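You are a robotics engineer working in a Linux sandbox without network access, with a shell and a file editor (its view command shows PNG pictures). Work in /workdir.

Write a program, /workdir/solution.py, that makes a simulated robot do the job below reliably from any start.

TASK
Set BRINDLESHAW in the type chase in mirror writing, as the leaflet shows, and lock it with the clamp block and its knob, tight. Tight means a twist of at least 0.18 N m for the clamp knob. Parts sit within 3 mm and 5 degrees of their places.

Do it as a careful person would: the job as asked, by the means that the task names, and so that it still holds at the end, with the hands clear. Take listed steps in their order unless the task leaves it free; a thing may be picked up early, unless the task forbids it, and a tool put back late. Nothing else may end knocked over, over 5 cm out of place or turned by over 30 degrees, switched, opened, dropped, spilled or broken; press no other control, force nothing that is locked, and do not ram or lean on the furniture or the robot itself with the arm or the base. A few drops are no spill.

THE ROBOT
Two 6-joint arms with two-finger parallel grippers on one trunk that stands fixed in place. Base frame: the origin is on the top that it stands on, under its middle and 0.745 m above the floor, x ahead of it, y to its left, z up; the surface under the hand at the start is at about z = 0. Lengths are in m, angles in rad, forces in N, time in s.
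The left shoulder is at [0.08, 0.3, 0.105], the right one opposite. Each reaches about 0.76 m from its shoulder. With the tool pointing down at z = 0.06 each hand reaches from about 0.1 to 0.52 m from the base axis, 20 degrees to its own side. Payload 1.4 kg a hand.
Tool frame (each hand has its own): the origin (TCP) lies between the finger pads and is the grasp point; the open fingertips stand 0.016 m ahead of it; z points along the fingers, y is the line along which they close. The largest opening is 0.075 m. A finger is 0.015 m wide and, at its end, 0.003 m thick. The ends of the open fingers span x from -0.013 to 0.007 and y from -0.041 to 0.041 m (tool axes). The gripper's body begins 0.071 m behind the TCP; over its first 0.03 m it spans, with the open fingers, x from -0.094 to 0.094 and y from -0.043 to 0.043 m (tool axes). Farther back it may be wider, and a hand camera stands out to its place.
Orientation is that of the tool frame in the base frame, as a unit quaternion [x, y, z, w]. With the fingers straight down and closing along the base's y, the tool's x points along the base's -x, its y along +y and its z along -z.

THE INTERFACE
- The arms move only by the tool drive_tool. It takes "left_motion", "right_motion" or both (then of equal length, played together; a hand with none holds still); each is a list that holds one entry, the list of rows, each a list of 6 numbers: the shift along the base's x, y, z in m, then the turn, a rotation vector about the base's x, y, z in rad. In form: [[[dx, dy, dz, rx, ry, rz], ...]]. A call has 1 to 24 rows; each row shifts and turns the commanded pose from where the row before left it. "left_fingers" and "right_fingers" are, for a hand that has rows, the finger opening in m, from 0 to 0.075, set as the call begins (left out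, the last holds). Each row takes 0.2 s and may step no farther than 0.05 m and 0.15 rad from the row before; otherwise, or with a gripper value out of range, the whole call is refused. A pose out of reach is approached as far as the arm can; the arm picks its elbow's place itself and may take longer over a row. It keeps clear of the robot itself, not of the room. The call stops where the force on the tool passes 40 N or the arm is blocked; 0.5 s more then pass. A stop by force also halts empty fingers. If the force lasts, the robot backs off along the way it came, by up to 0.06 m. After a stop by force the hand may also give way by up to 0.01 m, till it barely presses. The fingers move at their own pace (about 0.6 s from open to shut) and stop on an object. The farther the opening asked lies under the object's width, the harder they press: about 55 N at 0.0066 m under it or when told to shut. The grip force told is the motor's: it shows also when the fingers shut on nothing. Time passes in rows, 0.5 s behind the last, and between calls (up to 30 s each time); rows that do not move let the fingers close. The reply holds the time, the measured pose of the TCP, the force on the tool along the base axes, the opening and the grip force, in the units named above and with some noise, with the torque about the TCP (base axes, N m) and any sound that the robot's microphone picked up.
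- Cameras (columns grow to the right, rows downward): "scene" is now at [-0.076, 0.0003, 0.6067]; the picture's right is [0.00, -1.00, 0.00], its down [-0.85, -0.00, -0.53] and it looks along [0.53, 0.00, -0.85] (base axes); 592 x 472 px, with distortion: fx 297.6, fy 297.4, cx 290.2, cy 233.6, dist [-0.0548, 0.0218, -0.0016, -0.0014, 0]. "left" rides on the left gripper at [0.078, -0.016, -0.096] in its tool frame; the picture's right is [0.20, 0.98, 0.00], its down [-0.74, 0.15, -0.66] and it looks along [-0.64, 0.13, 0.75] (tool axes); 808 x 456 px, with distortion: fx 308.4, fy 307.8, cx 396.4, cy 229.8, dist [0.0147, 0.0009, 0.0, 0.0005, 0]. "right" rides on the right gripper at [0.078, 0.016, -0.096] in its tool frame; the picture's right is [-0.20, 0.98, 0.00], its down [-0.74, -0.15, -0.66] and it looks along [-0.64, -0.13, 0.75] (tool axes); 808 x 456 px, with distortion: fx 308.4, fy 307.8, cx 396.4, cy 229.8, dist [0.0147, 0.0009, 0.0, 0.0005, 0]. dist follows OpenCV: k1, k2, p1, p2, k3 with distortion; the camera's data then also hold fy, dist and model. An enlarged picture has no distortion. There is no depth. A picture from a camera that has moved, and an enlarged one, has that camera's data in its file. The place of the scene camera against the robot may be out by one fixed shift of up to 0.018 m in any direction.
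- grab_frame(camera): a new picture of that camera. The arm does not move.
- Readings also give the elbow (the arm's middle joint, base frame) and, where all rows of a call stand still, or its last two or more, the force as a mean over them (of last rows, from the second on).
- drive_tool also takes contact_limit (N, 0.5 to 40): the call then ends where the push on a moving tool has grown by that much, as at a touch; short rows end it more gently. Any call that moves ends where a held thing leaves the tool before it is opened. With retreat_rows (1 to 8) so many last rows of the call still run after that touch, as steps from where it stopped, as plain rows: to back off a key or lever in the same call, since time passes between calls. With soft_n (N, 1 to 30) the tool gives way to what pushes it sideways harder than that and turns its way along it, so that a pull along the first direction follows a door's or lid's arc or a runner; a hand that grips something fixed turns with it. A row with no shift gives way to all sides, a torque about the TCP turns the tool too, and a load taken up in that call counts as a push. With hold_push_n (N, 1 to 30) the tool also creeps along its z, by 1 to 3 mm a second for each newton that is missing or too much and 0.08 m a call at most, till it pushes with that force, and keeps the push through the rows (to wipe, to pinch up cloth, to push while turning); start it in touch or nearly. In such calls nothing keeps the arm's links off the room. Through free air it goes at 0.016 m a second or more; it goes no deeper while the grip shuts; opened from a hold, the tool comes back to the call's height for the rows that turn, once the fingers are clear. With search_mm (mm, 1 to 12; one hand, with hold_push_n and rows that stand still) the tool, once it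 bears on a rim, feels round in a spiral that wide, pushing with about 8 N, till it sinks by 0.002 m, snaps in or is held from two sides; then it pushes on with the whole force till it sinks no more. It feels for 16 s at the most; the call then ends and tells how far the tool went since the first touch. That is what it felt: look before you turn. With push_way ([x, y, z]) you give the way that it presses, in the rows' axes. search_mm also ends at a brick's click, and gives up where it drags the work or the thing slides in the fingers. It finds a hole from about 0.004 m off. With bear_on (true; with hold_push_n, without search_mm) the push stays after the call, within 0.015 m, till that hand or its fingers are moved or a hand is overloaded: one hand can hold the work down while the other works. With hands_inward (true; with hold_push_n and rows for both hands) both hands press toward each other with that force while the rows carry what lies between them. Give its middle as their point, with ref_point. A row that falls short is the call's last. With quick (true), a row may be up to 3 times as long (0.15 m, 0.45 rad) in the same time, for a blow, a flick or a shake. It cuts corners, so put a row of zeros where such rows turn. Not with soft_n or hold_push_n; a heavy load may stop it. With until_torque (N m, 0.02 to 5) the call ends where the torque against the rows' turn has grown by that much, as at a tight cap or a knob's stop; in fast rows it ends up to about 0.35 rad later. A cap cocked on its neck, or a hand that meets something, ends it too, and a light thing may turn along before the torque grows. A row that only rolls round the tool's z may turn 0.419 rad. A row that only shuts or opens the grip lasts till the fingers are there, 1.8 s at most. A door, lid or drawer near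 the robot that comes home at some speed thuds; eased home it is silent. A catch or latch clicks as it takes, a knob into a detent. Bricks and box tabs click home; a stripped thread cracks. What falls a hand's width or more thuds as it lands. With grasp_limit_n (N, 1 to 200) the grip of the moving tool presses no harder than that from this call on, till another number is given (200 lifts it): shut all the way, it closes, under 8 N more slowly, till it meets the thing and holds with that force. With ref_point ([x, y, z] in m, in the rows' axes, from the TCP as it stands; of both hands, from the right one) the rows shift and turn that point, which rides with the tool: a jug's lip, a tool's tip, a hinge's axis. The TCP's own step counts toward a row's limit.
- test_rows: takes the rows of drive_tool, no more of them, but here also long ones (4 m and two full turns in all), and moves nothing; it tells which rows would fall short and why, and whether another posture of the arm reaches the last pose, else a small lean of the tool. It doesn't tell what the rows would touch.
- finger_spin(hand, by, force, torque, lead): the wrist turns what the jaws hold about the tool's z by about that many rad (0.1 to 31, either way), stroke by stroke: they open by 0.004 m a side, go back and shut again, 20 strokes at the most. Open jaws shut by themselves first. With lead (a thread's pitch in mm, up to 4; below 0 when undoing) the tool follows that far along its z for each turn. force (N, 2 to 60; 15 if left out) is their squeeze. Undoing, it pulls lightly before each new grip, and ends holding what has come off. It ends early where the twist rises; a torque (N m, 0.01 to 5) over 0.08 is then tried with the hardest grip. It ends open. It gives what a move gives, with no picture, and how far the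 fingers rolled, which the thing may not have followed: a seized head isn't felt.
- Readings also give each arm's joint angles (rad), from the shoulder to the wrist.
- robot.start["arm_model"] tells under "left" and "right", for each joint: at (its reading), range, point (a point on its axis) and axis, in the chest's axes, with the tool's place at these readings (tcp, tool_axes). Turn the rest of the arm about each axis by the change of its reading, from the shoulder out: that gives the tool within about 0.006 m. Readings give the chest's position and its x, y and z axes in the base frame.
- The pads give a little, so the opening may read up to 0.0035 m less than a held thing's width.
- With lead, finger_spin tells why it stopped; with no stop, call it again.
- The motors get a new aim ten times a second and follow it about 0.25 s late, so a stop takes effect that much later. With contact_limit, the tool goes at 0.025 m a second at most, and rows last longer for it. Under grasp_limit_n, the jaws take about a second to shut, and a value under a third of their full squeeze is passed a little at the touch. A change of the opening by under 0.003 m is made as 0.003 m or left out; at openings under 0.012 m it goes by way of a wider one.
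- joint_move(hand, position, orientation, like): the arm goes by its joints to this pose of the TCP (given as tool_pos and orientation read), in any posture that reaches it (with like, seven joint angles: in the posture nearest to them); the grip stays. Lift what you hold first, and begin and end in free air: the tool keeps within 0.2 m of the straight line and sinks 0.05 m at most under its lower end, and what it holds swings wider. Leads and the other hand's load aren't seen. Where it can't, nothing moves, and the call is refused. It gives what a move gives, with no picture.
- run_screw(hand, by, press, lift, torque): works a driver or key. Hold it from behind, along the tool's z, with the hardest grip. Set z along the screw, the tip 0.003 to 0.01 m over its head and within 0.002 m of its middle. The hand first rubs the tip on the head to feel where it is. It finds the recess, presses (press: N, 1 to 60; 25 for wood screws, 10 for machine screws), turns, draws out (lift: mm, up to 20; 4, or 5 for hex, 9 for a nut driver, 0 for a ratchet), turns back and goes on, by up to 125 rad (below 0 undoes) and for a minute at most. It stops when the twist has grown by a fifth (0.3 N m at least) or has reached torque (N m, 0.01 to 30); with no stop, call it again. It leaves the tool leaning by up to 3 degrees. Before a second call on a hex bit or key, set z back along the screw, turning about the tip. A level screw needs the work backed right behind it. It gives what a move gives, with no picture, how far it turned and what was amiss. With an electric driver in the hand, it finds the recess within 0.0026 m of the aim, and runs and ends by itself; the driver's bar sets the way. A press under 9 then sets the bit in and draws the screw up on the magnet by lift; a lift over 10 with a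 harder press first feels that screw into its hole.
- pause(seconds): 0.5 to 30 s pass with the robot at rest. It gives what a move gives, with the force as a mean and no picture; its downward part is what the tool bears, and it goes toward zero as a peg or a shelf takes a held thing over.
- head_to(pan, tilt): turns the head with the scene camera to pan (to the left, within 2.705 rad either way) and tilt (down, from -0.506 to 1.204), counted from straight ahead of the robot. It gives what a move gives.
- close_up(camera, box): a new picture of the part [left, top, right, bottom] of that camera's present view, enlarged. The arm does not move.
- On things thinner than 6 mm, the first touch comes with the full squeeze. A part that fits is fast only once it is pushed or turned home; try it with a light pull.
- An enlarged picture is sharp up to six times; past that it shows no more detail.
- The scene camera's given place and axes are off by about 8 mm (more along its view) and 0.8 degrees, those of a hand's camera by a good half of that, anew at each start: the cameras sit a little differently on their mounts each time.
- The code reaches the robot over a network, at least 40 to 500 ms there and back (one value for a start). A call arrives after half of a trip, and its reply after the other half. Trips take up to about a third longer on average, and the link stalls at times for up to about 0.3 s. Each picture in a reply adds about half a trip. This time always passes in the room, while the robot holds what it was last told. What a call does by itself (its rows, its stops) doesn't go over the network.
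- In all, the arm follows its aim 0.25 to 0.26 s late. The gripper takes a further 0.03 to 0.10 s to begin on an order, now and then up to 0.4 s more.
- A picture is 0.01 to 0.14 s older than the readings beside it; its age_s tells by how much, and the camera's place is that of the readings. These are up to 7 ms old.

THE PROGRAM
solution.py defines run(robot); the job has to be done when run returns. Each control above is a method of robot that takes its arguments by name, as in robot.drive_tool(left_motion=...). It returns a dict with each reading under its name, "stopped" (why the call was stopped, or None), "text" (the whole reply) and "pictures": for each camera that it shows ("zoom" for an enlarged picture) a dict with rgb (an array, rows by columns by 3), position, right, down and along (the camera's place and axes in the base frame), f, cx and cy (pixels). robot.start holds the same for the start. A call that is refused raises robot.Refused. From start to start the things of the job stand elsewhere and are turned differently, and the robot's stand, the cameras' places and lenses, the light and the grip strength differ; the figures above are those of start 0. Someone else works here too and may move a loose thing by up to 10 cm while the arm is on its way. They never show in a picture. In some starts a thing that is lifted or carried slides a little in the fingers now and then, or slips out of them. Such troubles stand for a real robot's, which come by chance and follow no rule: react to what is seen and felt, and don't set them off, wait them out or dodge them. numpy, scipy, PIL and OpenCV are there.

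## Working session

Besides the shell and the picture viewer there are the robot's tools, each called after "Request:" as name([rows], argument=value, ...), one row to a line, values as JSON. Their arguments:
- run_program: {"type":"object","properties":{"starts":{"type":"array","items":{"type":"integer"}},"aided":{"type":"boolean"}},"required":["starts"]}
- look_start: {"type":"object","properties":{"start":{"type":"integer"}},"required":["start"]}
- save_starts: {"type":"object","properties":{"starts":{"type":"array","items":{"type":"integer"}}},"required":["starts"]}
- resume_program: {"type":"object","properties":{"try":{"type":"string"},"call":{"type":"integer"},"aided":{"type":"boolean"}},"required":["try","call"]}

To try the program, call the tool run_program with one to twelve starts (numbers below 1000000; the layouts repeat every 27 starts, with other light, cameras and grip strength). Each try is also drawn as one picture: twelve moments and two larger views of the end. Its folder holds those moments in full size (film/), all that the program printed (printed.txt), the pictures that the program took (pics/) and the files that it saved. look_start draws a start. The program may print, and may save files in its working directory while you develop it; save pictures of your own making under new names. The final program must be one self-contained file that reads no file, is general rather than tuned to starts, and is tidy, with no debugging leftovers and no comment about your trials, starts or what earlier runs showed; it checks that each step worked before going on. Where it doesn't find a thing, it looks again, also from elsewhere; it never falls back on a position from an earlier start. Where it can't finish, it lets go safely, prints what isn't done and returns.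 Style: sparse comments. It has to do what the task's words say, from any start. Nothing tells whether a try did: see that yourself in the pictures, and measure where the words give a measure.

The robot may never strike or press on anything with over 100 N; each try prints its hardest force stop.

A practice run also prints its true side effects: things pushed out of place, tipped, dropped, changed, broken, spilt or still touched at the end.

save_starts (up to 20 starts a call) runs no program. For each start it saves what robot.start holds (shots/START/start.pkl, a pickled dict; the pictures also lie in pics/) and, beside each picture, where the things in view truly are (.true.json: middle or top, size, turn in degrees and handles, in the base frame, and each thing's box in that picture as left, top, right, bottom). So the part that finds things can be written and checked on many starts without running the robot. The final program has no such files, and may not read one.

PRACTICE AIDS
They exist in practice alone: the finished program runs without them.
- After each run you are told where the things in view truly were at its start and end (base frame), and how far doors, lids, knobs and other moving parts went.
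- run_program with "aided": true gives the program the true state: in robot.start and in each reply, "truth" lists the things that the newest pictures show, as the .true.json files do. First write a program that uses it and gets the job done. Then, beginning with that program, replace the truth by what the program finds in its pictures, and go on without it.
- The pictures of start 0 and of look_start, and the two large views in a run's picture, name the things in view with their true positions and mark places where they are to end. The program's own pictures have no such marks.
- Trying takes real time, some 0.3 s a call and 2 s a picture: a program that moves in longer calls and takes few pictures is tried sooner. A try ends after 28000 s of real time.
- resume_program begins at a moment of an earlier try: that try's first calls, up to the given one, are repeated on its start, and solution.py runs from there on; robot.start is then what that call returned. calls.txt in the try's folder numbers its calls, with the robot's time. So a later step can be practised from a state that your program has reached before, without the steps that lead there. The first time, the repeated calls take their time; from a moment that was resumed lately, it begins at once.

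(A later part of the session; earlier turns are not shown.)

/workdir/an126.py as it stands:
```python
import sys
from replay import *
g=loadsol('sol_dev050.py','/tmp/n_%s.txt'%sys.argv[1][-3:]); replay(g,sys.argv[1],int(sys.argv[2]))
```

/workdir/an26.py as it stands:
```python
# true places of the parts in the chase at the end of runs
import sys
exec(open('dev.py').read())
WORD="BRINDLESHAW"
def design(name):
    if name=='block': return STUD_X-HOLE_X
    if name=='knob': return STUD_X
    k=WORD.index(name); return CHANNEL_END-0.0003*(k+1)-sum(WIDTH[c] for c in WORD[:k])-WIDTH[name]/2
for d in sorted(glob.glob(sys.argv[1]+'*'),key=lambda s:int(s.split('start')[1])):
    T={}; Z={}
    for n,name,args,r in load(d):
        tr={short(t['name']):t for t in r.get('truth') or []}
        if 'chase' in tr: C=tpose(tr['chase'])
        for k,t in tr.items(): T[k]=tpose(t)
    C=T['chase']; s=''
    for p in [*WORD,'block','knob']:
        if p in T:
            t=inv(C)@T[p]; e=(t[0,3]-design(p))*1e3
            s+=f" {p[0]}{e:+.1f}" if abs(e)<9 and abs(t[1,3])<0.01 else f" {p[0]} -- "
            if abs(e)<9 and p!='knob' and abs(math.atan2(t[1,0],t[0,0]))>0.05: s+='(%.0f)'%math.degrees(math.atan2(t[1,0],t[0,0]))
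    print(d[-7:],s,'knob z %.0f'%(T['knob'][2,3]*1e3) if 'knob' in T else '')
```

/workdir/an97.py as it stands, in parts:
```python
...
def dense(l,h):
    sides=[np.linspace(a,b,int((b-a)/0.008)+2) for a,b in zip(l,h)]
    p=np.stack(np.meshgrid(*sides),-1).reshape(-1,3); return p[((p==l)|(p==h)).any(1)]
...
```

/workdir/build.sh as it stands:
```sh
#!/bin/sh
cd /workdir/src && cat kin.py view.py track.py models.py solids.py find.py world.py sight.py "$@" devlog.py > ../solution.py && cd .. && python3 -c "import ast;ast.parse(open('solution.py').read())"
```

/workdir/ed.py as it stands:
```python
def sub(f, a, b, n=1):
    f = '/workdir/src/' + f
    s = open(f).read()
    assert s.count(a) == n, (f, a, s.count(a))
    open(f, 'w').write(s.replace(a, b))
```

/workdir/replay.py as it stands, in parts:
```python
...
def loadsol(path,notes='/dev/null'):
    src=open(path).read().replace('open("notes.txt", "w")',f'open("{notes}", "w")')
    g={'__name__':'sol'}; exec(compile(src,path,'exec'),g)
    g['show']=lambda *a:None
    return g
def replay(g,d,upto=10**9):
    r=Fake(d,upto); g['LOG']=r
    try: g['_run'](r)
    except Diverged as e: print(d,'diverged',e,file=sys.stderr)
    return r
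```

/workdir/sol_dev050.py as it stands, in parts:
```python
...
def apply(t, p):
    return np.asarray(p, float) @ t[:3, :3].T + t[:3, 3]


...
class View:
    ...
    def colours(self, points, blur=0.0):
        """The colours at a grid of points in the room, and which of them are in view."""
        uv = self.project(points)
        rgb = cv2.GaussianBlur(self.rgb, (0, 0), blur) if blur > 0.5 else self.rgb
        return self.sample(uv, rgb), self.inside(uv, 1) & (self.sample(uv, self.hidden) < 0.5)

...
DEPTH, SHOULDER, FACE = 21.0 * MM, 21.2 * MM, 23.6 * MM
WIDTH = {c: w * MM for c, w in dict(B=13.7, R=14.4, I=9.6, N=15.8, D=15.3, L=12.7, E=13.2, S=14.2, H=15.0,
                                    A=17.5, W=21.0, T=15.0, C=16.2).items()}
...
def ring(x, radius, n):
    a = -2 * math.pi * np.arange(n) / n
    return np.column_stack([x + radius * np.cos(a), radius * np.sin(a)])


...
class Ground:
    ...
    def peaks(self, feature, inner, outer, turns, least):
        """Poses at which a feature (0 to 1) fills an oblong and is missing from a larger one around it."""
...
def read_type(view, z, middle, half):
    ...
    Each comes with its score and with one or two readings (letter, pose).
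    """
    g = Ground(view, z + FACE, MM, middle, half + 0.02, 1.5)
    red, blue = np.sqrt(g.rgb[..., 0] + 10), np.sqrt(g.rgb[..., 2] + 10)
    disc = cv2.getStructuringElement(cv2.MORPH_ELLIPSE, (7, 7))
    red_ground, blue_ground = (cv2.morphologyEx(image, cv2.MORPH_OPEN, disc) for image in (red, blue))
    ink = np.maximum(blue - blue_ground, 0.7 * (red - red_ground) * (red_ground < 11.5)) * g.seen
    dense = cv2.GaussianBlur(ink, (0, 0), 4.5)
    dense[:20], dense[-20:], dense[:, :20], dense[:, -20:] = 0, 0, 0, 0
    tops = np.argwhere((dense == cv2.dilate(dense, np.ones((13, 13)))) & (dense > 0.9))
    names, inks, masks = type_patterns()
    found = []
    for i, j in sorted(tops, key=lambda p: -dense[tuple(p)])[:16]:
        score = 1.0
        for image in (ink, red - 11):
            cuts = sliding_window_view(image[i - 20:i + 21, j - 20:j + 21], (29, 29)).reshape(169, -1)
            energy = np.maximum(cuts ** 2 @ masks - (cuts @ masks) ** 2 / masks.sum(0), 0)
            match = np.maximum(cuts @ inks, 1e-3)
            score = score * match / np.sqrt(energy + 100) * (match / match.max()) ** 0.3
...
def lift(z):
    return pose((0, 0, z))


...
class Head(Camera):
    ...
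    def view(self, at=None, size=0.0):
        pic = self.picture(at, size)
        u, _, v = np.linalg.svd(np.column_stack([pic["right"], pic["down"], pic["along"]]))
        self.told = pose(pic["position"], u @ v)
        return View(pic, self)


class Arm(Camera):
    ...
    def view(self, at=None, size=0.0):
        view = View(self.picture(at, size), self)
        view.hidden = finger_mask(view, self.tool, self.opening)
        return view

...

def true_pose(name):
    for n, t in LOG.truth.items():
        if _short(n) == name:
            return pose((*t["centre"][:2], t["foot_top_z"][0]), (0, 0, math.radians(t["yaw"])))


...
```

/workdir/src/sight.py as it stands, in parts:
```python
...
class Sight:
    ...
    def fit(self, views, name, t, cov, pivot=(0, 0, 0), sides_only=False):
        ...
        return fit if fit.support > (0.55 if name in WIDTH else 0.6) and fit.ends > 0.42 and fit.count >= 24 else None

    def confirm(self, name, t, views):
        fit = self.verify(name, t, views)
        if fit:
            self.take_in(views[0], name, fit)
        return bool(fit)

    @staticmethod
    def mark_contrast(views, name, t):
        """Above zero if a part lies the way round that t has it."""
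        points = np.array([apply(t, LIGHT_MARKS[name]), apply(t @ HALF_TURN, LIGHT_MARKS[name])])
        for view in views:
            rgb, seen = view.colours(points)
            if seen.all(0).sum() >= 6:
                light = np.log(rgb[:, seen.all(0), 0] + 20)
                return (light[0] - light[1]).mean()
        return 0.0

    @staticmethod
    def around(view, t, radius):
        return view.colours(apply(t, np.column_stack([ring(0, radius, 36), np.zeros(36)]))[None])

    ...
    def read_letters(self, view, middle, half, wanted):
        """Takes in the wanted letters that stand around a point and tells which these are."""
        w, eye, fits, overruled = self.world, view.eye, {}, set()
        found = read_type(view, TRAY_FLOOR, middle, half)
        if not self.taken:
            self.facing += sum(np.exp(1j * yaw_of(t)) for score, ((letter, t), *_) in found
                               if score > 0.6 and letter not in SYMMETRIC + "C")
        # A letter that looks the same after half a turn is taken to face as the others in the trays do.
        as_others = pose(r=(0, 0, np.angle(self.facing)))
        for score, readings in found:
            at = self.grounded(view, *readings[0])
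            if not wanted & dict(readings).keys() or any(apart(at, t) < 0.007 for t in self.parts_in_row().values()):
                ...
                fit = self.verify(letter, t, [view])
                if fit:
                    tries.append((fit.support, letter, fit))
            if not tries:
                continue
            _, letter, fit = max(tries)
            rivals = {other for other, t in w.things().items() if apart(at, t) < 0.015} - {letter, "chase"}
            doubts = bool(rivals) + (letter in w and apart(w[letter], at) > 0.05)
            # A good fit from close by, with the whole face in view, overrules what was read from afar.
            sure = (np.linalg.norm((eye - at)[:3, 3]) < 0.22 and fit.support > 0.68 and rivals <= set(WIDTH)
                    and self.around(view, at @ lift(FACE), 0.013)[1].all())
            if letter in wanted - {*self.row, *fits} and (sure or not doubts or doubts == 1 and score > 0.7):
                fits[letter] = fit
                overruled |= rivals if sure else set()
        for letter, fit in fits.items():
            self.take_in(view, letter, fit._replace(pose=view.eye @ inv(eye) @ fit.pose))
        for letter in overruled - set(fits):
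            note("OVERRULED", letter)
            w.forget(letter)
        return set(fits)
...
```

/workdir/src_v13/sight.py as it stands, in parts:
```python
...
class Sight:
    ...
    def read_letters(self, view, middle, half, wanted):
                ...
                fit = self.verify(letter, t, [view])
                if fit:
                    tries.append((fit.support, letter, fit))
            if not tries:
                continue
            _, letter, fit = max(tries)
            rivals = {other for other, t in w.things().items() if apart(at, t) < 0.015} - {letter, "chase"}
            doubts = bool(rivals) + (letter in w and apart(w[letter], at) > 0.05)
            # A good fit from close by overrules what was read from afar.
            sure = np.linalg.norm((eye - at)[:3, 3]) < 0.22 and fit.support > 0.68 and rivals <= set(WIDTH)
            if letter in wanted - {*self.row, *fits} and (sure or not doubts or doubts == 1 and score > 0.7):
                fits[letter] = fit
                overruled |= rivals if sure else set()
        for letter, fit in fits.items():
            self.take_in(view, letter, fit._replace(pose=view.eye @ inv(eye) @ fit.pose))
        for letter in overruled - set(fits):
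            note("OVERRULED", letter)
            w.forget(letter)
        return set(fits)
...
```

```bash
cd /workdir && python3 - <<'E'
from ed import sub
sub('sight.py','''            # A good fit from close by, with the whole face in view, overrules what was read from afar.
            sure = (np.linalg.norm((eye - at)[:3, 3]) < 0.22 and fit.support > 0.68 and rivals <= set(WIDTH)
                    and self.around(view, at @ lift(FACE), 0.013)[1].all())
''','''            # A good fit from close by overrules what was read from afar.
            sure = np.linalg.norm((eye - at)[:3, 3]) < 0.22 and fit.support > 0.68 and rivals <= set(WIDTH)
''')
sub('sight.py','''    @staticmethod
    def around(view, t, radius):
        return view.colours(apply(t, np.column_stack([ring(0, radius, 36), np.zeros(36)]))[None])

    def wood_around(self, view, t, radius):
        rgb, seen = self.around(view, t, radius)
''','''    @staticmethod
    def wood_around(view, t, radius):
        rgb, seen = view.colours(apply(t, np.column_stack([ring(0, radius, 36), np.zeros(36)]))[None])
''')
sub('find.py','''    dense[:20], dense[-20:], dense[:, :20], dense[:, -20:] = 0, 0, 0, 0
    tops = np.argwhere((dense == cv2.dilate(dense, np.ones((13, 13)))) & (dense > 0.9))
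''','''    peaks = (dense == cv2.dilate(dense, np.ones((13, 13)))) & (dense > 0.9)
    tops = np.argwhere(peaks[20:-20, 20:-20]) + 20
''')
E
./build.sh plan.py job.py && cp solution.py sol_dev050.py && (python3 an126.py runs/049_start277 71 & python3 an126.py runs/049_start286 102 ; wait) 2>&1 | tail -3; grep -E "^70 " /tmp/n_277.txt | cut -c1-120;  grep -E "^101 " /tmp/n_286.txt | cut -c1-120; grep -n "def spot_warm" -A22 src/find.py; cat > an127.py <<'E'
# old vs new read_type on all survey calls
import sys
from replay import *
g=loadsol('sol_dev049.py'); h=loadsol('sol_dev050.py')
old=g['read_type']; tot=[0,0,0,0]
def both(view,z,middle,half):
    a=old(view,z,middle,half); b=h['read_type'](view,z,middle,half)
    def right(f):
        c,t=f[1][0]; tp=g['true_pose'](c)
        return tp is not None and g['apart'](tp,t)<0.035
    A={(f[1][0][0],right(f)) for f in a}; B={(f[1][0][0],right(f)) for f in b}
    tot[0]+=sum(r for _,r in A); tot[1]+=sum(r for _,r in B); tot[2]+=sum(not r for _,r in A); tot[3]+=sum(not r for _,r in B)
    lost=[c for c,r in A-B if r]
    if lost: print(d[-8:],g['LOG'].n,view.camera.name,'lost',lost,round(half,3))
    return a
g['read_type']=both
for d in sys.argv[1:]: replay(g,d,200)
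print('right old/new, wrong old/new',tot)
E
(python3 an127.py runs/049_start2{67,74,75,76,77} & python3 an127.py runs/049_start2{83,86,88,94,96}; wait) 2>&1 | grep -v diverged | tail -40
```

```text
runs/049_start286 diverged end
runs/049_start277 diverged end
70 verify right B 0.85 0.83 116 [-0.6 -0.2  0.4 -0.6  0.2  2.1]
70    truth B [ 1.8 -1.8 -0.0 -0.5] 
101 verify right R 0.86 0.85 114 [-0.6 -0.4 -0.6 -0.5  0.1 -0.2]
101 verify right I 0.17 0.2 96 [ 0.8  0.3 -0.7 -0.0  0.0 -2.9]
101 verify right L 0.15 0.18 103 [-0.1 -0.8  0.3  0.0 -0.0 -7.7]
101 verify right I 0.17 0.19 96 [ 0.7  1.5 -0.2  0.1  0.1 -0.7]
101 verify right L 0.17 0.2 103 [-0.2 -0.2 -0.7 -0.1  0.0 -7.3]
101    truth R [-2.3  0.8 -0.0 -0.6] 
86:def spot_warm(view):
87-    """Middles and sizes of the patches of wood or brass, the largest first."""
88-    g = Ground(view, 0.015, 3 * MM)
89-    warm = g.tint((1, 0, -1))
90-    mask = g.seen & (warm > min(g.usual(warm), 0.05) + 0.09) & (g.tint((1, -2, 1)) < 0.07) & (g.rgb.max(2) > 70)
91-    stats = cv2.connectedComponentsWithStats(cv2.morphologyEx(np.uint8(mask), cv2.MORPH_CLOSE, np.ones((7, 7))))[2]
92-    return [(np.r_[g.low + g.step * (box[:2] + box[2:4] / 2), 0.015], g.step * box[2:4].max() / 2)
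93-            for box in sorted(stats[1:], key=lambda box: -box[4]) if box[4] >= 12]
94-
95-
96-@lru_cache(None)
97-def type_patterns():
98-    x, y = np.meshgrid(np.arange(-14.0, 15), np.arange(-14.0, 15))
99-    names, inks, masks = [], [], []
100-    for letter in GLYPHS:
101-        ink = cv2.GaussianBlur(np.float32(glyph_ink(letter)), (0, 0), 7)
102-        for a in np.radians(np.arange(0, 360, 7.5)):
103-            u, v = x * math.cos(a) + y * math.sin(a), y * math.cos(a) - x * math.sin(a)
104-            mask = (np.abs(u) < WIDTH[letter] / MM / 2 - 0.3) & (np.abs(v) < DEPTH / MM / 2 - 0.7)
105-            shape = cv2.remap(ink, np.float32(10 * u + 130), np.float32(10 * v + 130), cv2.INTER_LINEAR)
106-            shape = (shape - shape[mask].mean()) * mask
107-            names.append((letter, a))
108-            inks.append(shape.ravel() / np.linalg.norm(shape))
start283 129 left lost ['T'] 0.04
start286 142 right lost ['H'] 0.04
start294 61 right lost ['L'] 0.04
start294 90 left lost ['H'] 0.04
start294 191 right lost ['D'] 0.04
right old/new, wrong old/new [np.int64(287), np.int64(282), 67, 64]
start275 173 left lost ['D'] 0.04
start276 181 left lost ['H'] 0.04
start277 188 left lost ['T'] 0.04
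right old/new, wrong old/new [np.int64(364), np.int64(361), 102, 100]
```

Request:
run_program(starts=[297,298,299,300,278,279,281,282,284,285,287,289], aided=true)

```text
start 297: the program ran to its end; ended at 1456 s after 996 calls; force stops 0; side effects: none; picture: runs/050_start297/film.png
truly, at the start (base frame, m): type chase middle [0.193, 0.12, 0.02], turned -75.0 degrees; letter b type middle [0.209, -0.255, 0.016], turned -101.0 degrees; letter r type middle [0.389, 0.195, 0.016], turned -91.0 degrees; letter i type middle [0.336, 0.271, 0.016], turned -91.0 degrees; letter n type middle [0.219, -0.206, 0.016], turned -101.0 degrees; letter d type middle [0.272, -0.217, 0.016], turned -101.0 degrees; letter l type middle [0.262, -0.266, 0.016], turned -101.0 degrees; letter e type middle [0.391, 0.345, 0.016], turned -91.0 degrees; letter s type middle [0.282, -0.168, 0.016], turned -101.0 degrees; letter h type middle [0.39, 0.245, 0.016], turned -91.0 degrees; letter a type middle [0.337, 0.321, 0.016], turned -91.0 degrees; letter w type middle [0.336, 0.221, 0.016], turned -91.0 degrees; clamp block middle [0.419, -0.031, 0.011], turned 20.0 degrees; clamp knob middle [0.241, -0.074, 0.009], turned 82.0 degrees; letter t type middle [0.391, 0.295, 0.016], turned -91.0 degrees; left type tray middle [0.363, 0.27, 0.006], turned -91.0 degrees
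truly, at the end (base frame, m): type chase middle [0.193, 0.12, 0.02], turned -75.0 degrees; letter b type middle [0.22, 0.018, 0.024], turned -75.0 degrees; letter r type middle [0.216, 0.031, 0.024], turned -75.0 degrees; letter i type middle [0.213, 0.043, 0.024], turned -75.0 degrees; letter n type middle [0.21, 0.055, 0.024], turned -75.0 degrees; letter d type middle [0.206, 0.071, 0.024], turned -75.0 degrees; letter l type middle [0.203, 0.084, 0.024], turned -75.0 degrees; letter e type middle [0.199, 0.097, 0.024], turned -75.0 degrees; letter s type middle [0.196, 0.11, 0.024], turned -75.0 degrees; letter h type middle [0.192, 0.124, 0.024], turned -75.0 degrees; letter a type middle [0.188, 0.14, 0.024], turned -75.0 degrees; letter w type middle [0.184, 0.159, 0.024], turned -75.0 degrees; clamp block middle [0.173, 0.199, 0.022], turned -76.0 degrees; clamp knob middle [0.169, 0.214, 0.042], turned 118.0 degrees; letter c type middle [0.252, -0.315, 0.016], turned -101.0 degrees; right type tray middle [0.24, -0.236, 0.006], turned -101.0 degrees
BRINDLESHAW is set and the knob is tight.
real seconds 1211 cpu 73 calls 996 troubles at [174, 311, 633]

start 298: the program ran to its end; ended at 1104 s after 736 calls; force stops 0; side effects: none; picture: runs/050_start298/film.png
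truly, at the start (base frame, m): type chase middle [0.231, -0.091, 0.02], turned 1.0 degrees; letter b type middle [0.206, -0.336, 0.016], turned -99.0 degrees; letter r type middle [0.361, 0.171, 0.016], turned -70.0 degrees; letter i type middle [0.285, 0.223, 0.016], turned -70.0 degrees; letter n type middle [0.214, -0.287, 0.016], turned -99.0 degrees; letter d type middle [0.267, -0.295, 0.016], turned -99.0 degrees; letter l type middle [0.26, -0.344, 0.016], turned -99.0 degrees; letter e type middle [0.31, 0.312, 0.016], turned -70.0 degrees; letter s type middle [0.275, -0.246, 0.016], turned -99.0 degrees; letter h type middle [0.344, 0.218, 0.016], turned -70.0 degrees; letter a type middle [0.268, 0.27, 0.016], turned -70.0 degrees; letter w type middle [0.302, 0.176, 0.016], turned -70.0 degrees; clamp block middle [0.132, 0.071, 0.011], turned 114.0 degrees; clamp knob middle [0.317, 0.02, 0.009], turned -156.0 degrees; letter t type middle [0.327, 0.265, 0.016], turned -70.0 degrees; left type tray middle [0.31, 0.232, 0.006], turned -70.0 degrees
truly, at the end (base frame, m): type chase middle [0.231, -0.091, 0.02], turned 1.0 degrees; letter b type middle [0.337, -0.089, 0.024], turned 1.0 degrees; letter r type middle [0.323, -0.089, 0.024], turned 1.0 degrees; letter i type middle [0.311, -0.09, 0.024], turned 1.0 degrees; letter n type middle [0.298, -0.09, 0.024], turned 1.0 degrees; letter d type middle [0.283, -0.09, 0.024], turned 1.0 degrees; letter l type middle [0.269, -0.09, 0.024], turned 1.0 degrees; letter e type middle [0.256, -0.091, 0.024], turned 1.0 degrees; letter s type middle [0.242, -0.091, 0.024], turned 1.0 degrees; letter h type middle [0.226, -0.092, 0.024], turned 1.0 degrees; letter a type middle [0.21, -0.092, 0.024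], turned 1.0 degrees; letter w type middle [0.19, -0.093, 0.024], turned 1.0 degrees; clamp block middle [0.149, -0.093, 0.022], turned 1.0 degrees; clamp knob middle [0.134, -0.094, 0.042], turned 119.0 degrees; letter c type middle [0.252, -0.394, 0.016], turned -99.0 degrees; right type tray middle [0.237, -0.316, 0.006], turned -99.0 degrees
BRINDLESHAW is set and the knob is tight.
real seconds 873 cpu 57 calls 736 troubles at [72, 340, 405]

start 299: the program ran to its end; ended at 1337 s after 785 calls; force stops 0; side effects: none; picture: runs/050_start299/film.png
truly, at the start (base frame, m): type chase middle [0.326, -0.223, 0.02], turned 61.0 degrees; letter b type middle [0.146, -0.568, 0.016], turned -51.0 degrees; letter r type middle [0.356, -0.018, 0.016], turned -86.0 degrees; letter i type middle [0.297, 0.054, 0.016], turned -86.0 degrees; letter n type middle [0.115, -0.529, 0.016], turned -51.0 degrees; letter d type middle [0.157, -0.495, 0.016], turned -51.0 degrees; letter l type middle [0.188, -0.534, 0.016], turned -51.0 degrees; letter e type middle [0.346, 0.132, 0.016], turned -86.0 degrees; letter s type middle [0.126, -0.456, 0.016], turned -51.0 degrees; letter h type middle [0.352, 0.032, 0.016], turned -86.0 degrees; letter a type middle [0.294, 0.104, 0.016], turned -86.0 degrees; letter w type middle [0.3, 0.004, 0.016], turned -86.0 degrees; clamp block middle [0.139, -0.247, 0.011], turned 60.0 degrees; clamp knob middle [0.326, -0.439, 0.009], turned 116.0 degrees; leaflet middle [0.569, -0.267, 0.133], turned -98.0 degrees; letter t type middle [0.349, 0.082, 0.016], turned -86.0 degrees
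truly, at the end (base frame, m): type chase middle [0.326, -0.223, 0.02], turned 61.0 degrees; letter b type middle [0.377, -0.13, 0.024], turned 60.0 degrees; letter r type middle [0.371, -0.143, 0.024], turned 60.0 degrees; letter i type middle [0.365, -0.153, 0.024], turned 60.0 degrees; letter n type middle [0.358, -0.164, 0.024], turned 60.0 degrees; letter d type middle [0.351, -0.178, 0.024], turned 60.0 degrees; letter l type middle [0.344, -0.191, 0.024], turned 60.0 degrees; letter e type middle [0.338, -0.202, 0.024], turned 60.0 degrees; letter s type middle [0.331, -0.214, 0.024], turned 60.0 degrees; letter h type middle [0.324, -0.227, 0.024], turned 60.0 degrees; letter a type middle [0.316, -0.241, 0.024], turned 60.0 degrees; letter w type middle [0.307, -0.258, 0.024], turned 60.0 degrees; clamp block middle [0.287, -0.295, 0.022], turned 61.0 degrees; clamp knob middle [0.28, -0.308, 0.042], turned 107.0 degrees; right type tray middle [0.152, -0.532, 0.006], turned -51.0 degrees; letter c type middle [0.22, -0.574, 0.016], turned -51.0 degrees
BRINDLESHAW is set and the knob is tight.
real seconds 1030 cpu 64 calls 785 troubles at [619]

start 300: the program ran to its end; ended at 1234 s after 722 calls; force stops 0; side effects: none; picture: runs/050_start300/film.png
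truly, at the start (base frame, m): type chase middle [0.226, -0.002, 0.02], turned 34.0 degrees; letter b type middle [0.263, -0.308, 0.016], turned -82.0 degrees; letter r type middle [0.408, 0.223, 0.016], turned -91.0 degrees; letter i type middle [0.355, 0.299, 0.016], turned -91.0 degrees; letter n type middle [0.256, -0.259, 0.016], turned -82.0 degrees; letter d type middle [0.31, -0.251, 0.016], turned -82.0 degrees; letter l type middle [0.317, -0.301, 0.016], turned -82.0 degrees; letter e type middle [0.411, 0.373, 0.016], turned -91.0 degrees; letter s type middle [0.303, -0.202, 0.016], turned -82.0 degrees; letter h type middle [0.409, 0.273, 0.016], turned -91.0 degrees; letter a type middle [0.356, 0.349, 0.016], turned -91.0 degrees; letter w type middle [0.355, 0.249, 0.016], turned -91.0 degrees; clamp block middle [0.413, -0.1, 0.011], turned -58.0 degrees; clamp knob middle [-0.005, -0.146, 0.009], turned 95.0 degrees; letter t type middle [0.41, 0.323, 0.016], turned -91.0 degrees; left type tray middle [0.382, 0.299, 0.006], turned -91.0 degrees
truly, at the end (base frame, m): type chase middle [0.226, -0.001, 0.02], turned 34.0 degrees; letter b type middle [0.314, 0.057, 0.024], turned 34.0 degrees; letter r type middle [0.302, 0.05, 0.024], turned 34.0 degrees; letter i type middle [0.292, 0.043, 0.024], turned 34.0 degrees; letter n type middle [0.281, 0.036, 0.024], turned 35.0 degrees; letter d type middle [0.268, 0.027, 0.024], turned 35.0 degrees; letter l type middle [0.256, 0.019, 0.024], turned 35.0 degrees; letter e type middle [0.245, 0.012, 0.024], turned 34.0 degrees; letter s type middle [0.234, 0.004, 0.024], turned 34.0 degrees; letter h type middle [0.222, -0.004, 0.024], turned 34.0 degrees; letter a type middle [0.208, -0.013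, 0.024], turned 34.0 degrees; letter w type middle [0.192, -0.024, 0.024], turned 34.0 degrees; clamp block middle [0.158, -0.047, 0.022], turned 34.0 degrees; clamp knob middle [0.145, -0.055, 0.042], turned -60.0 degrees; letter c type middle [0.324, -0.35, 0.016], turned -82.0 degrees; right type tray middle [0.287, -0.28, 0.006], turned -82.0 degrees
BRINDLESHAW is set and the knob is tight.
real seconds 944 cpu 53 calls 722 troubles at [286]

start 278: the program ran to its end; ended at 1119 s after 703 calls; force stops 0; side effects: none; picture: runs/050_start278/film.png
truly, at the start (base frame, m): type chase middle [0.182, -0.065, 0.02], turned -114.0 degrees; letter b type middle [0.26, -0.353, 0.016], turned -113.0 degrees; letter r type middle [0.267, 0.18, 0.016], turned -107.0 degrees; letter i type middle [0.237, 0.268, 0.016], turned -107.0 degrees; letter n type middle [0.28, -0.307, 0.016], turned -113.0 degrees; letter d type middle [0.329, -0.328, 0.016], turned -113.0 degrees; letter l type middle [0.31, -0.374, 0.016], turned -113.0 degrees; letter e type middle [0.311, 0.324, 0.016], turned -107.0 degrees; letter s type middle [0.349, -0.282, 0.016], turned -113.0 degrees; letter h type middle [0.281, 0.228, 0.016], turned -107.0 degrees; letter a type middle [0.252, 0.316, 0.016], turned -107.0 degrees; letter w type middle [0.222, 0.22, 0.016], turned -107.0 degrees; clamp block middle [0.438, -0.122, 0.011], turned 42.0 degrees; clamp knob middle [0.31, -0.03, 0.009], turned 25.0 degrees; letter t type middle [0.296, 0.276, 0.016], turned -107.0 degrees; right type tray middle [0.295, -0.341, 0.006], turned -113.0 degrees
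truly, at the end (base frame, m): type chase middle [0.182, -0.065, 0.02], turned -114.0 degrees; letter b type middle [0.138, -0.161, 0.024], turned -114.0 degrees; letter r type middle [0.144, -0.148, 0.024], turned -114.0 degrees; letter i type middle [0.149, -0.137, 0.024], turned -114.0 degrees; letter n type middle [0.154, -0.126, 0.024], turned -114.0 degrees; letter d type middle [0.16, -0.111, 0.024], turned -114.0 degrees; letter l type middle [0.166, -0.099, 0.024], turned -114.0 degrees; letter e type middle [0.172, -0.087, 0.024], turned -114.0 degrees; letter s type middle [0.177, -0.074, 0.024], turned -114.0 degrees; letter h type middle [0.184, -0.06, 0.024], turned -113.0 degrees; letter a type middle [0.191, -0.045, 0.024], turned -113.0 degrees; letter w type middle [0.198, -0.027, 0.024], turned -113.0 degrees; clamp block middle [0.215, 0.011, 0.022], turned -114.0 degrees; clamp knob middle [0.221, 0.023, 0.042], turned -89.0 degrees; letter c type middle [0.291, -0.42, 0.016], turned -113.0 degrees; right type tray middle [0.295, -0.341, 0.006], turned -113.0 degrees
BRINDLESHAW is set and the knob is tight.
real seconds 870 cpu 54 calls 703 troubles at [351]

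start 279: the program ran to its end; ended at 1491 s after 845 calls; force stops 0; side effects: none; picture: runs/050_start279/film.png
truly, at the start (base frame, m): type chase middle [0.42, -0.113, 0.02], turned -91.0 degrees; letter b type middle [0.22, -0.542, 0.016], turned -63.0 degrees; letter r type middle [0.18, -0.076, 0.016], turned -113.0 degrees; letter i type middle [0.16, 0.014, 0.016], turned -113.0 degrees; letter n type middle [0.197, -0.498, 0.016], turned -63.0 degrees; letter l type middle [0.268, -0.518, 0.016], turned -63.0 degrees; letter e type middle [0.24, 0.061, 0.016], turned -113.0 degrees; letter h type middle [0.2, -0.031, 0.016], turned -113.0 degrees; letter a type middle [0.18, 0.06, 0.016], turned -113.0 degrees; letter w type middle [0.141, -0.032, 0.016], turned -113.0 degrees; clamp block middle [0.323, -0.163, 0.011], turned -168.0 degrees; clamp knob middle [0.41, -0.343, 0.009], turned -68.0 degrees; leaflet middle [0.573, -0.171, 0.133], turned -89.0 degrees; right type tray middle [0.233, -0.508, 0.006], turned -63.0 degrees; letter c type middle [0.29, -0.563, 0.016], turned -63.0 degrees; letter t type middle [0.22, 0.015, 0.016], turned -113.0 degrees
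truly, at the end (base frame, m): type chase middle [0.42, -0.113, 0.02], turned -91.0 degrees; letter b type middle [0.418, -0.219, 0.024], turned -91.0 degrees; letter r type middle [0.418, -0.205, 0.024], turned -91.0 degrees; letter i type middle [0.418, -0.193, 0.024], turned -91.0 degrees; letter n type middle [0.419, -0.18, 0.024], turned -91.0 degrees; letter d type middle [0.419, -0.164, 0.024], turned -91.0 degrees; letter l type middle [0.419, -0.15, 0.024], turned -91.0 degrees; letter e type middle [0.419, -0.137, 0.024], turned -91.0 degrees; letter s type middle [0.419, -0.124, 0.024], turned -91.0 degrees; letter h type middle [0.42, -0.109, 0.024], turned -91.0 degrees; letter a type middle [0.42, -0.093, 0.024], turned -91.0 degrees; letter w type middle [0.42, -0.073, 0.024], turned -91.0 degrees; clamp block middle [0.421, -0.031, 0.022], turned -91.0 degrees; clamp knob middle [0.421, -0.016, 0.042], turned -10.0 degrees; right type tray middle [0.232, -0.508, 0.006], turned -63.0 degrees; letter c type middle [0.29, -0.563, 0.016], turned -63.0 degrees
BRINDLESHAW is set and the knob is tight.
real seconds 1156 cpu 57 calls 845 troubles at [565]

start 281: the program ran to its end; ended at 1381 s after 838 calls; force stops 0; side effects: none; picture: runs/050_start281/film.png
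truly, at the start (base frame, m): type chase middle [0.217, -0.189, 0.02], turned 96.0 degrees; letter b type middle [0.126, -0.559, 0.016], turned -85.0 degrees; letter r type middle [0.329, 0.051, 0.016], turned -75.0 degrees; letter i type middle [0.258, 0.11, 0.016], turned -75.0 degrees; letter n type middle [0.122, -0.509, 0.016], turned -85.0 degrees; letter d type middle [0.176, -0.504, 0.016], turned -85.0 degrees; letter l type middle [0.18, -0.554, 0.016], turned -85.0 degrees; letter e type middle [0.291, 0.196, 0.016], turned -75.0 degrees; letter s type middle [0.171, -0.454, 0.016], turned -85.0 degrees; letter h type middle [0.317, 0.099, 0.016], turned -75.0 degrees; letter a type middle [0.245, 0.158, 0.016], turned -75.0 degrees; letter w type middle [0.271, 0.061, 0.016], turned -75.0 degrees; clamp block middle [0.355, -0.231, 0.011], turned -93.0 degrees; clamp knob middle [0.403, -0.417, 0.009], turned -30.0 degrees; letter t type middle [0.304, 0.148, 0.016], turned -75.0 degrees; leaflet middle [0.586, -0.171, 0.133], turned -93.0 degrees
truly, at the end (base frame, m): type chase middle [0.217, -0.189, 0.02], turned 96.0 degrees; letter b type middle [0.207, -0.083, 0.024], turned 96.0 degrees; letter r type middle [0.208, -0.097, 0.024], turned 96.0 degrees; letter i type middle [0.209, -0.109, 0.024], turned 96.0 degrees; letter n type middle [0.21, -0.122, 0.024], turned 96.0 degrees; letter d type middle [0.212, -0.137, 0.024], turned 96.0 degrees; letter l type middle [0.214, -0.151, 0.024], turned 96.0 degrees; letter e type middle [0.215, -0.164, 0.024], turned 96.0 degrees; letter s type middle [0.216, -0.178, 0.024], turned 96.0 degrees; letter h type middle [0.218, -0.193, 0.024], turned 96.0 degrees; letter a type middle [0.219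, -0.209, 0.024], turned 95.0 degrees; letter w type middle [0.221, -0.228, 0.024], turned 96.0 degrees; clamp block middle [0.225, -0.27, 0.022], turned 96.0 degrees; clamp knob middle [0.227, -0.285, 0.042], turned 146.0 degrees; right type tray middle [0.151, -0.531, 0.006], turned -85.0 degrees; letter c type middle [0.185, -0.604, 0.016], turned -85.0 degrees
BRINDLESHAW is set and the knob is tight.
real seconds 1088 cpu 61 calls 838 troubles at [59]

start 282: the program ran to its end; ended at 1460 s after 931 calls; force stops 0; side effects: none; picture: runs/050_start282/film.png
truly, at the start (base frame, m): type chase middle [0.183, 0.163, 0.02], turned -99.0 degrees; letter b type middle [0.132, -0.146, 0.016], turned -90.0 degrees; letter r type middle [0.179, 0.449, 0.016], turned -121.0 degrees; letter i type middle [0.171, 0.541, 0.016], turned -121.0 degrees; letter n type middle [0.132, -0.096, 0.016], turned -90.0 degrees; letter d type middle [0.186, -0.096, 0.016], turned -90.0 degrees; letter l type middle [0.186, -0.146, 0.016], turned -90.0 degrees; letter e type middle [0.256, 0.578, 0.016], turned -121.0 degrees; letter s type middle [0.186, -0.046, 0.016], turned -90.0 degrees; letter h type middle [0.205, 0.492, 0.016], turned -121.0 degrees; letter a type middle [0.196, 0.584, 0.016], turned -121.0 degrees; letter w type middle [0.146, 0.498, 0.016], turned -121.0 degrees; clamp block middle [0.388, 0.33, 0.011], turned -108.0 degrees; clamp knob middle [0.305, 0.061, 0.009], turned 63.0 degrees; leaflet middle [0.548, 0.276, 0.133], turned -96.0 degrees; letter c type middle [0.185, -0.196, 0.016], turned -90.0 degrees
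truly, at the end (base frame, m): type chase middle [0.183, 0.163, 0.02], turned -99.0 degrees; letter b type middle [0.166, 0.059, 0.024], turned -99.0 degrees; letter r type middle [0.168, 0.073, 0.024], turned -99.0 degrees; letter i type middle [0.17, 0.085, 0.024], turned -99.0 degrees; letter n type middle [0.172, 0.097, 0.024], turned -99.0 degrees; letter d type middle [0.174, 0.113, 0.024], turned -99.0 degrees; letter l type middle [0.177, 0.126, 0.024], turned -99.0 degrees; letter e type middle [0.179, 0.139, 0.024], turned -99.0 degrees; letter s type middle [0.181, 0.153, 0.024], turned -99.0 degrees; letter h type middle [0.184, 0.167, 0.024], turned -99.0 degrees; letter a type middle [0.187, 0.183, 0.024], turned -99.0 degrees; letter w type middle [0.189, 0.203, 0.024], turned -99.0 degrees; clamp block middle [0.197, 0.243, 0.022], turned -100.0 degrees; clamp knob middle [0.199, 0.258, 0.042], turned 111.0 degrees; letter t type middle [0.23, 0.535, 0.016], turned -121.0 degrees; left type tray middle [0.194, 0.527, 0.006], turned -121.0 degrees
BRINDLESHAW is set and the knob is tight.
real seconds 1162 cpu 57 calls 931 troubles at [546]

start 284: the program ran to its end; ended at 1238 s after 752 calls; force stops 0; side effects: none; picture: runs/050_start284/film.png
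truly, at the start (base frame, m): type chase middle [0.188, -0.101, 0.02], turned 163.0 degrees; letter b type middle [0.244, -0.454, 0.016], turned -88.0 degrees; letter r type middle [0.229, 0.03, 0.016], turned -89.0 degrees; letter i type middle [0.173, 0.104, 0.016], turned -89.0 degrees; letter n type middle [0.242, -0.404, 0.016], turned -88.0 degrees; letter d type middle [0.296, -0.403, 0.016], turned -88.0 degrees; letter l type middle [0.298, -0.453, 0.016], turned -88.0 degrees; letter e type middle [0.225, 0.18, 0.016], turned -89.0 degrees; letter s type middle [0.295, -0.353, 0.016], turned -88.0 degrees; letter h type middle [0.227, 0.08, 0.016], turned -89.0 degrees; letter a type middle [0.172, 0.154, 0.016], turned -89.0 degrees; letter w type middle [0.174, 0.054, 0.016], turned -89.0 degrees; clamp block middle [0.408, -0.263, 0.011], turned 85.0 degrees; letter c type middle [0.3, -0.503, 0.016], turned -88.0 degrees; right type tray middle [0.27, -0.429, 0.006], turned -88.0 degrees; letter t type middle [0.226, 0.13, 0.016], turned -89.0 degrees
truly, at the end (base frame, m): type chase middle [0.188, -0.101, 0.02], turned 163.0 degrees; letter b type middle [0.087, -0.069, 0.024], turned 162.0 degrees; letter r type middle [0.1, -0.074, 0.024], turned 162.0 degrees; letter i type middle [0.112, -0.077, 0.024], turned 162.0 degrees; letter n type middle [0.124, -0.081, 0.024], turned 162.0 degrees; letter d type middle [0.139, -0.085, 0.024], turned 162.0 degrees; letter l type middle [0.152, -0.09, 0.024], turned 162.0 degrees; letter e type middle [0.164, -0.094, 0.024], turned 162.0 degrees; letter s type middle [0.177, -0.098, 0.024], turned 162.0 degrees; letter h type middle [0.191, -0.102, 0.024], turned 162.0 degrees; letter a type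 middle [0.207, -0.107, 0.024], turned 162.0 degrees; letter w type middle [0.226, -0.113, 0.024], turned 163.0 degrees; clamp block middle [0.265, -0.126, 0.022], turned 162.0 degrees; clamp knob middle [0.28, -0.13, 0.042], turned -128.0 degrees; right type tray middle [0.27, -0.429, 0.006], turned -88.0 degrees; letter c type middle [0.3, -0.503, 0.016], turned -88.0 degrees
BRINDLESHAW is set and the knob is tight.
real seconds 948 cpu 58 calls 752 troubles at [605]

start 285: the program ran to its end; ended at 1576 s after 904 calls; force stops 0; side effects: none; picture: runs/050_start285/film.png
truly, at the start (base frame, m): type chase middle [0.151, 0.075, 0.02], turned -100.0 degrees; letter b type middle [0.312, -0.317, 0.016], turned -56.0 degrees; letter r type middle [0.271, 0.319, 0.016], turned -95.0 degrees; letter n type middle [0.284, -0.276, 0.016], turned -56.0 degrees; letter d type middle [0.329, -0.246, 0.016], turned -56.0 degrees; letter l type middle [0.357, -0.287, 0.016], turned -56.0 degrees; letter e type middle [0.284, 0.469, 0.016], turned -95.0 degrees; letter s type middle [0.301, -0.204, 0.016], turned -56.0 degrees; letter h type middle [0.275, 0.369, 0.016], turned -95.0 degrees; letter w type middle [0.219, 0.349, 0.016], turned -95.0 degrees; clamp block middle [0.402, 0.206, 0.011], turned 151.0 degrees; clamp knob middle [0.353, 0.143, 0.009], turned -129.0 degrees; letter c type middle [0.385, -0.329, 0.016], turned -56.0 degrees; right type tray middle [0.321, -0.281, 0.006], turned -56.0 degrees; left type tray middle [0.251, 0.396, 0.006], turned -95.0 degrees; leaflet middle [0.576, 0.062, 0.133], turned -89.0 degrees
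truly, at the end (base frame, m): type chase middle [0.151, 0.075, 0.02], turned -100.0 degrees; letter b type middle [0.133, -0.03, 0.024], turned -100.0 degrees; letter r type middle [0.135, -0.016, 0.024], turned -100.0 degrees; letter i type middle [0.137, -0.004, 0.024], turned -100.0 degrees; letter n type middle [0.139, 0.009, 0.024], turned -100.0 degrees; letter d type middle [0.142, 0.024, 0.024], turned -100.0 degrees; letter l type middle [0.144, 0.038, 0.024], turned -100.0 degrees; letter e type middle [0.147, 0.051, 0.024], turned -100.0 degrees; letter s type middle [0.149, 0.064, 0.024], turned -100.0 degrees; letter h type middle [0.152, 0.079, 0.024], turned -100.0 degrees; letter a type middle [0.154, 0.095, 0.024], turned -99.0 degrees; letter w type middle [0.158, 0.114, 0.024], turned -99.0 degrees; clamp block middle [0.165, 0.156, 0.022], turned -100.0 degrees; clamp knob middle [0.167, 0.17, 0.042], turned -105.0 degrees; letter t type middle [0.28, 0.419, 0.016], turned -95.0 degrees; left type tray middle [0.251, 0.396, 0.006], turned -95.0 degrees
BRINDLESHAW is set and the knob is tight.
real seconds 1193 cpu 61 calls 904 troubles at [391, 400]

start 287: the program ran to its end; ended at 1104 s after 689 calls; force stops 0; side effects: none; picture: runs/050_start287/film.png
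truly, at the start (base frame, m): type chase middle [0.216, -0.021, 0.02], turned 109.0 degrees; letter b type middle [0.222, -0.314, 0.016], turned -99.0 degrees; letter r type middle [0.371, 0.262, 0.016], turned -74.0 degrees; letter i type middle [0.299, 0.32, 0.016], turned -74.0 degrees; letter n type middle [0.23, -0.265, 0.016], turned -99.0 degrees; letter d type middle [0.283, -0.274, 0.016], turned -99.0 degrees; letter l type middle [0.275, -0.323, 0.016], turned -99.0 degrees; letter e type middle [0.331, 0.407, 0.016], turned -74.0 degrees; letter s type middle [0.291, -0.224, 0.016], turned -99.0 degrees; letter h type middle [0.358, 0.31, 0.016], turned -74.0 degrees; letter a type middle [0.286, 0.368, 0.016], turned -74.0 degrees; letter w type middle [0.313, 0.272, 0.016], turned -74.0 degrees; clamp block middle [0.288, 0.149, 0.011], turned -152.0 degrees; clamp knob middle [0.414, -0.05, 0.009], turned 1.0 degrees; letter t type middle [0.345, 0.359, 0.016], turned -74.0 degrees; left type tray middle [0.325, 0.327, 0.006], turned -74.0 degrees
truly, at the end (base frame, m): type chase middle [0.215, -0.021, 0.02], turned 109.0 degrees; letter b type middle [0.182, 0.079, 0.024], turned 109.0 degrees; letter r type middle [0.186, 0.065, 0.024], turned 109.0 degrees; letter i type middle [0.19, 0.054, 0.024], turned 109.0 degrees; letter n type middle [0.194, 0.042, 0.024], turned 109.0 degrees; letter d type middle [0.199, 0.027, 0.024], turned 109.0 degrees; letter l type middle [0.204, 0.014, 0.024], turned 109.0 degrees; letter e type middle [0.207, 0.001, 0.024], turned 109.0 degrees; letter s type middle [0.212, -0.012, 0.024], turned 109.0 degrees; letter h type middle [0.217, -0.025, 0.024], turned 109.0 degrees; letter a type middle [0.222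, -0.041, 0.024], turned 109.0 degrees; letter w type middle [0.228, -0.059, 0.024], turned 109.0 degrees; clamp block middle [0.241, -0.098, 0.022], turned 109.0 degrees; clamp knob middle [0.246, -0.112, 0.042], turned -72.0 degrees; letter c type middle [0.267, -0.372, 0.016], turned -99.0 degrees; right type tray middle [0.253, -0.294, 0.006], turned -99.0 degrees
BRINDLESHAW is set and the knob is tight.
real seconds 859 cpu 50 calls 689 troubles at []

start 289: the program ran to its end; ended at 1243 s after 637 calls; force stops 0; side effects: none; picture: runs/050_start289/film.png
truly, at the start (base frame, m): type chase middle [0.237, -0.241, 0.02], turned -129.0 degrees; letter b type middle [0.177, -0.527, 0.016], turned -115.0 degrees; letter r type middle [0.373, -0.022, 0.016], turned -87.0 degrees; letter i type middle [0.316, 0.051, 0.016], turned -87.0 degrees; letter n type middle [0.198, -0.482, 0.016], turned -115.0 degrees; letter d type middle [0.247, -0.505, 0.016], turned -115.0 degrees; letter l type middle [0.226, -0.55, 0.016], turned -115.0 degrees; letter e type middle [0.367, 0.128, 0.016], turned -87.0 degrees; letter h type middle [0.371, 0.028, 0.016], turned -87.0 degrees; letter a type middle [0.314, 0.101, 0.016], turned -87.0 degrees; letter w type middle [0.318, 0.001, 0.016], turned -87.0 degrees; clamp block middle [0.108, -0.01, 0.011], turned 132.0 degrees; clamp knob middle [0.412, -0.427, 0.009], turned 138.0 degrees; letter t type middle [0.369, 0.078, 0.016], turned -87.0 degrees; leaflet middle [0.575, -0.114, 0.133], turned -93.0 degrees; left type tray middle [0.343, 0.052, 0.006], turned -87.0 degrees
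truly, at the end (base frame, m): type chase middle [0.237, -0.242, 0.02], turned -129.0 degrees; letter b type middle [0.172, -0.324, 0.024], turned -128.0 degrees; letter r type middle [0.18, -0.313, 0.024], turned -128.0 degrees; letter i type middle [0.188, -0.304, 0.024], turned -129.0 degrees; letter n type middle [0.196, -0.294, 0.024], turned -128.0 degrees; letter d type middle [0.206, -0.281, 0.024], turned -128.0 degrees; letter l type middle [0.214, -0.27, 0.024], turned -128.0 degrees; letter e type middle [0.223, -0.26, 0.024], turned -128.0 degrees; letter s type middle [0.231, -0.249, 0.024], turned -128.0 degrees; letter h type middle [0.24, -0.238, 0.024], turned -128.0 degrees; letter a type middle [0.25, -0.225, 0.024], turned -128.0 degrees; letter w type middle [0.263, -0.209, 0.024], turned -129.0 degrees; clamp block middle [0.289, -0.177, 0.022], turned -128.0 degrees; clamp knob middle [0.298, -0.166, 0.042], turned 109.0 degrees; right type tray middle [0.212, -0.516, 0.006], turned -115.0 degrees; letter c type middle [0.204, -0.595, 0.016], turned -115.0 degrees
BRINDLESHAW is set and the knob is tight.
real seconds 896 cpu 52 calls 637 troubles at []
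```

```bash
cd /workdir && mkdir -p src_v14 && cp src/*.py src_v14/ && for d in runs/050_*; do echo == $d; grep -E "TROUBLE|LIMIT|WRONG|OVERRULED|MOVED|IN CHANNEL" $d/notes.txt | sed "s/; the commanded.*//" | cut -c1-130; done; python3 an26.py runs/050_
```

```text
== runs/050_start278
19    truth L [-592.7 -267.6    0.0 -173.3] WRONG
42 MOVED 44386 L
50 MOVED 52 chase
64 MOVED 69 card
107 MOVED 55 R
303 MOVED 46 E
351 TROUBLE Stopped('stopped in row 5 (right hand): the held thing left the tool
397 MOVED 42 H
440 MOVED 41 A
== runs/050_start279
565 MOVED 7956 block
565 TROUBLE Trouble('block lies elsewhere')
== runs/050_start281
59 TROUBLE Stopped('stopped in row 6 (right hand): the held thing left the tool
== runs/050_start282
546 MOVED 1639 knob
546 TROUBLE Trouble('knob lies elsewhere')
== runs/050_start284
29 MOVED 50 A
261 MOVED 44 chase
605 MOVED 1160 knob
605 TROUBLE Trouble('knob lies elsewhere')
== runs/050_start285
391 TROUBLE Trouble('E is not under the hand')
400 MOVED 2395 E
400 TROUBLE Trouble('E lies elsewhere')
== runs/050_start287
85 MOVED 44 chase
== runs/050_start289
== runs/050_start297
67 MOVED 42 card
174 TROUBLE Stopped('stopped in row 5 (right hand): the held thing left the tool
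311 TROUBLE Stopped('stopped in row 7 (left hand): the held thing left the tool
633 TROUBLE Trouble('knob is not where it was')
== runs/050_start298
9    truth T [ 5.9 48.1  0.0 -0.7] WRONG
9    truth H [ 5.5 45.3  0.0 -0.7] WRONG
9    truth R [ 6.4 45.1 -0.0 -0.8] WRONG
56 MOVED 82 card
72 TROUBLE Stopped('stopped in row 5 (right hand): the held thing left the tool
340 TROUBLE Stopped('stopped in row 17 (right hand): the held thing left the tool
405 TROUBLE Stopped('stopped in row 6 (left hand): the held thing left the tool
== runs/050_start299
44 MOVED 58 chase
325 MOVED 42 E
619 MOVED 3174 block
619 TROUBLE Trouble('block lies elsewhere')
== runs/050_start300
286 TROUBLE Trouble('L cannot be set from here')
tart278  B-0.7 R-0.6 I-0.4 N+0.5 D+0.2 L+1.1 E+0.9 S+1.0 H+0.3 A+0.3 W+0.6 b-0.4 k+1.2 knob z 33
tart279  B-0.3 R+0.1 I+0.4 N+0.4 D+0.2 L+0.5 E+0.8 S+1.8 H+1.7 A+2.2 W+1.8 b+0.4 k+0.5 knob z 33
tart281  B+0.2 R+0.5 I+0.8 N+0.7 D+1.5 L+1.6 E+1.9 S+1.8 H+1.6 A+2.1 W+2.6 b+1.1 k+1.0 knob z 33
tart282  B-0.9 R-0.7 I-0.5 N+0.3 D+0.0 L+1.0 E+1.1 S+1.0 H+1.6 A+1.9 W+1.3 b+1.2 k+1.2 knob z 33
tart284  B-0.3 R+0.1 I+0.1 N+0.4 D+0.8 L+1.2 E+1.8 S+2.2 H+2.5 A+2.3 W+1.9 b+1.5 k+1.0 knob z 33
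tart285  B+0.3 R+0.5 I+0.6 N+0.5 D+1.0 L+1.2 E+1.1 S+2.0 H+1.6 A+2.0 W+2.2 b+0.2 k+1.2 knob z 33
tart287  B-1.0 R-1.2 I-0.6 N-0.2 D-0.2 L+0.2 E+0.2 S+0.3 H+1.2 A+1.0 W+1.6 b+1.2 k+1.4 knob z 33
tart289  B-1.6 R-0.9 I-0.6 N-0.4 D-1.0 L-0.2 E-0.4 S-0.0 H+0.7 A+0.8 W-0.2 b-0.8 k+0.0 knob z 33
tart297  B-0.8 R+0.0 I-0.1 N+0.6 D-0.1 L+0.9 E+0.5 S+1.2 H+1.6 A+1.6 W+1.8 b+1.0 k+0.5 knob z 33
tart298  B-0.3 R+0.1 I+0.4 N+0.4 D+1.2 L+1.5 E+1.8 S+1.8 H+0.7 A+1.2 W+0.8 b+0.4 k+0.5 knob z 33
tart299  B-0.2 R-0.1 I+0.5 N+0.5 D+0.7 L+0.2 E+1.0 S+1.1 H+1.2 A+1.6 W+2.0 b+0.6 k+0.9 knob z 33
tart300  B-0.9 R-0.4 I-0.3 N-0.3 D-0.3 L-0.4 E-0.2 S+0.2 H+0.7 A+0.6 W+0.7 b+0.4 k+0.2 knob z 33
```

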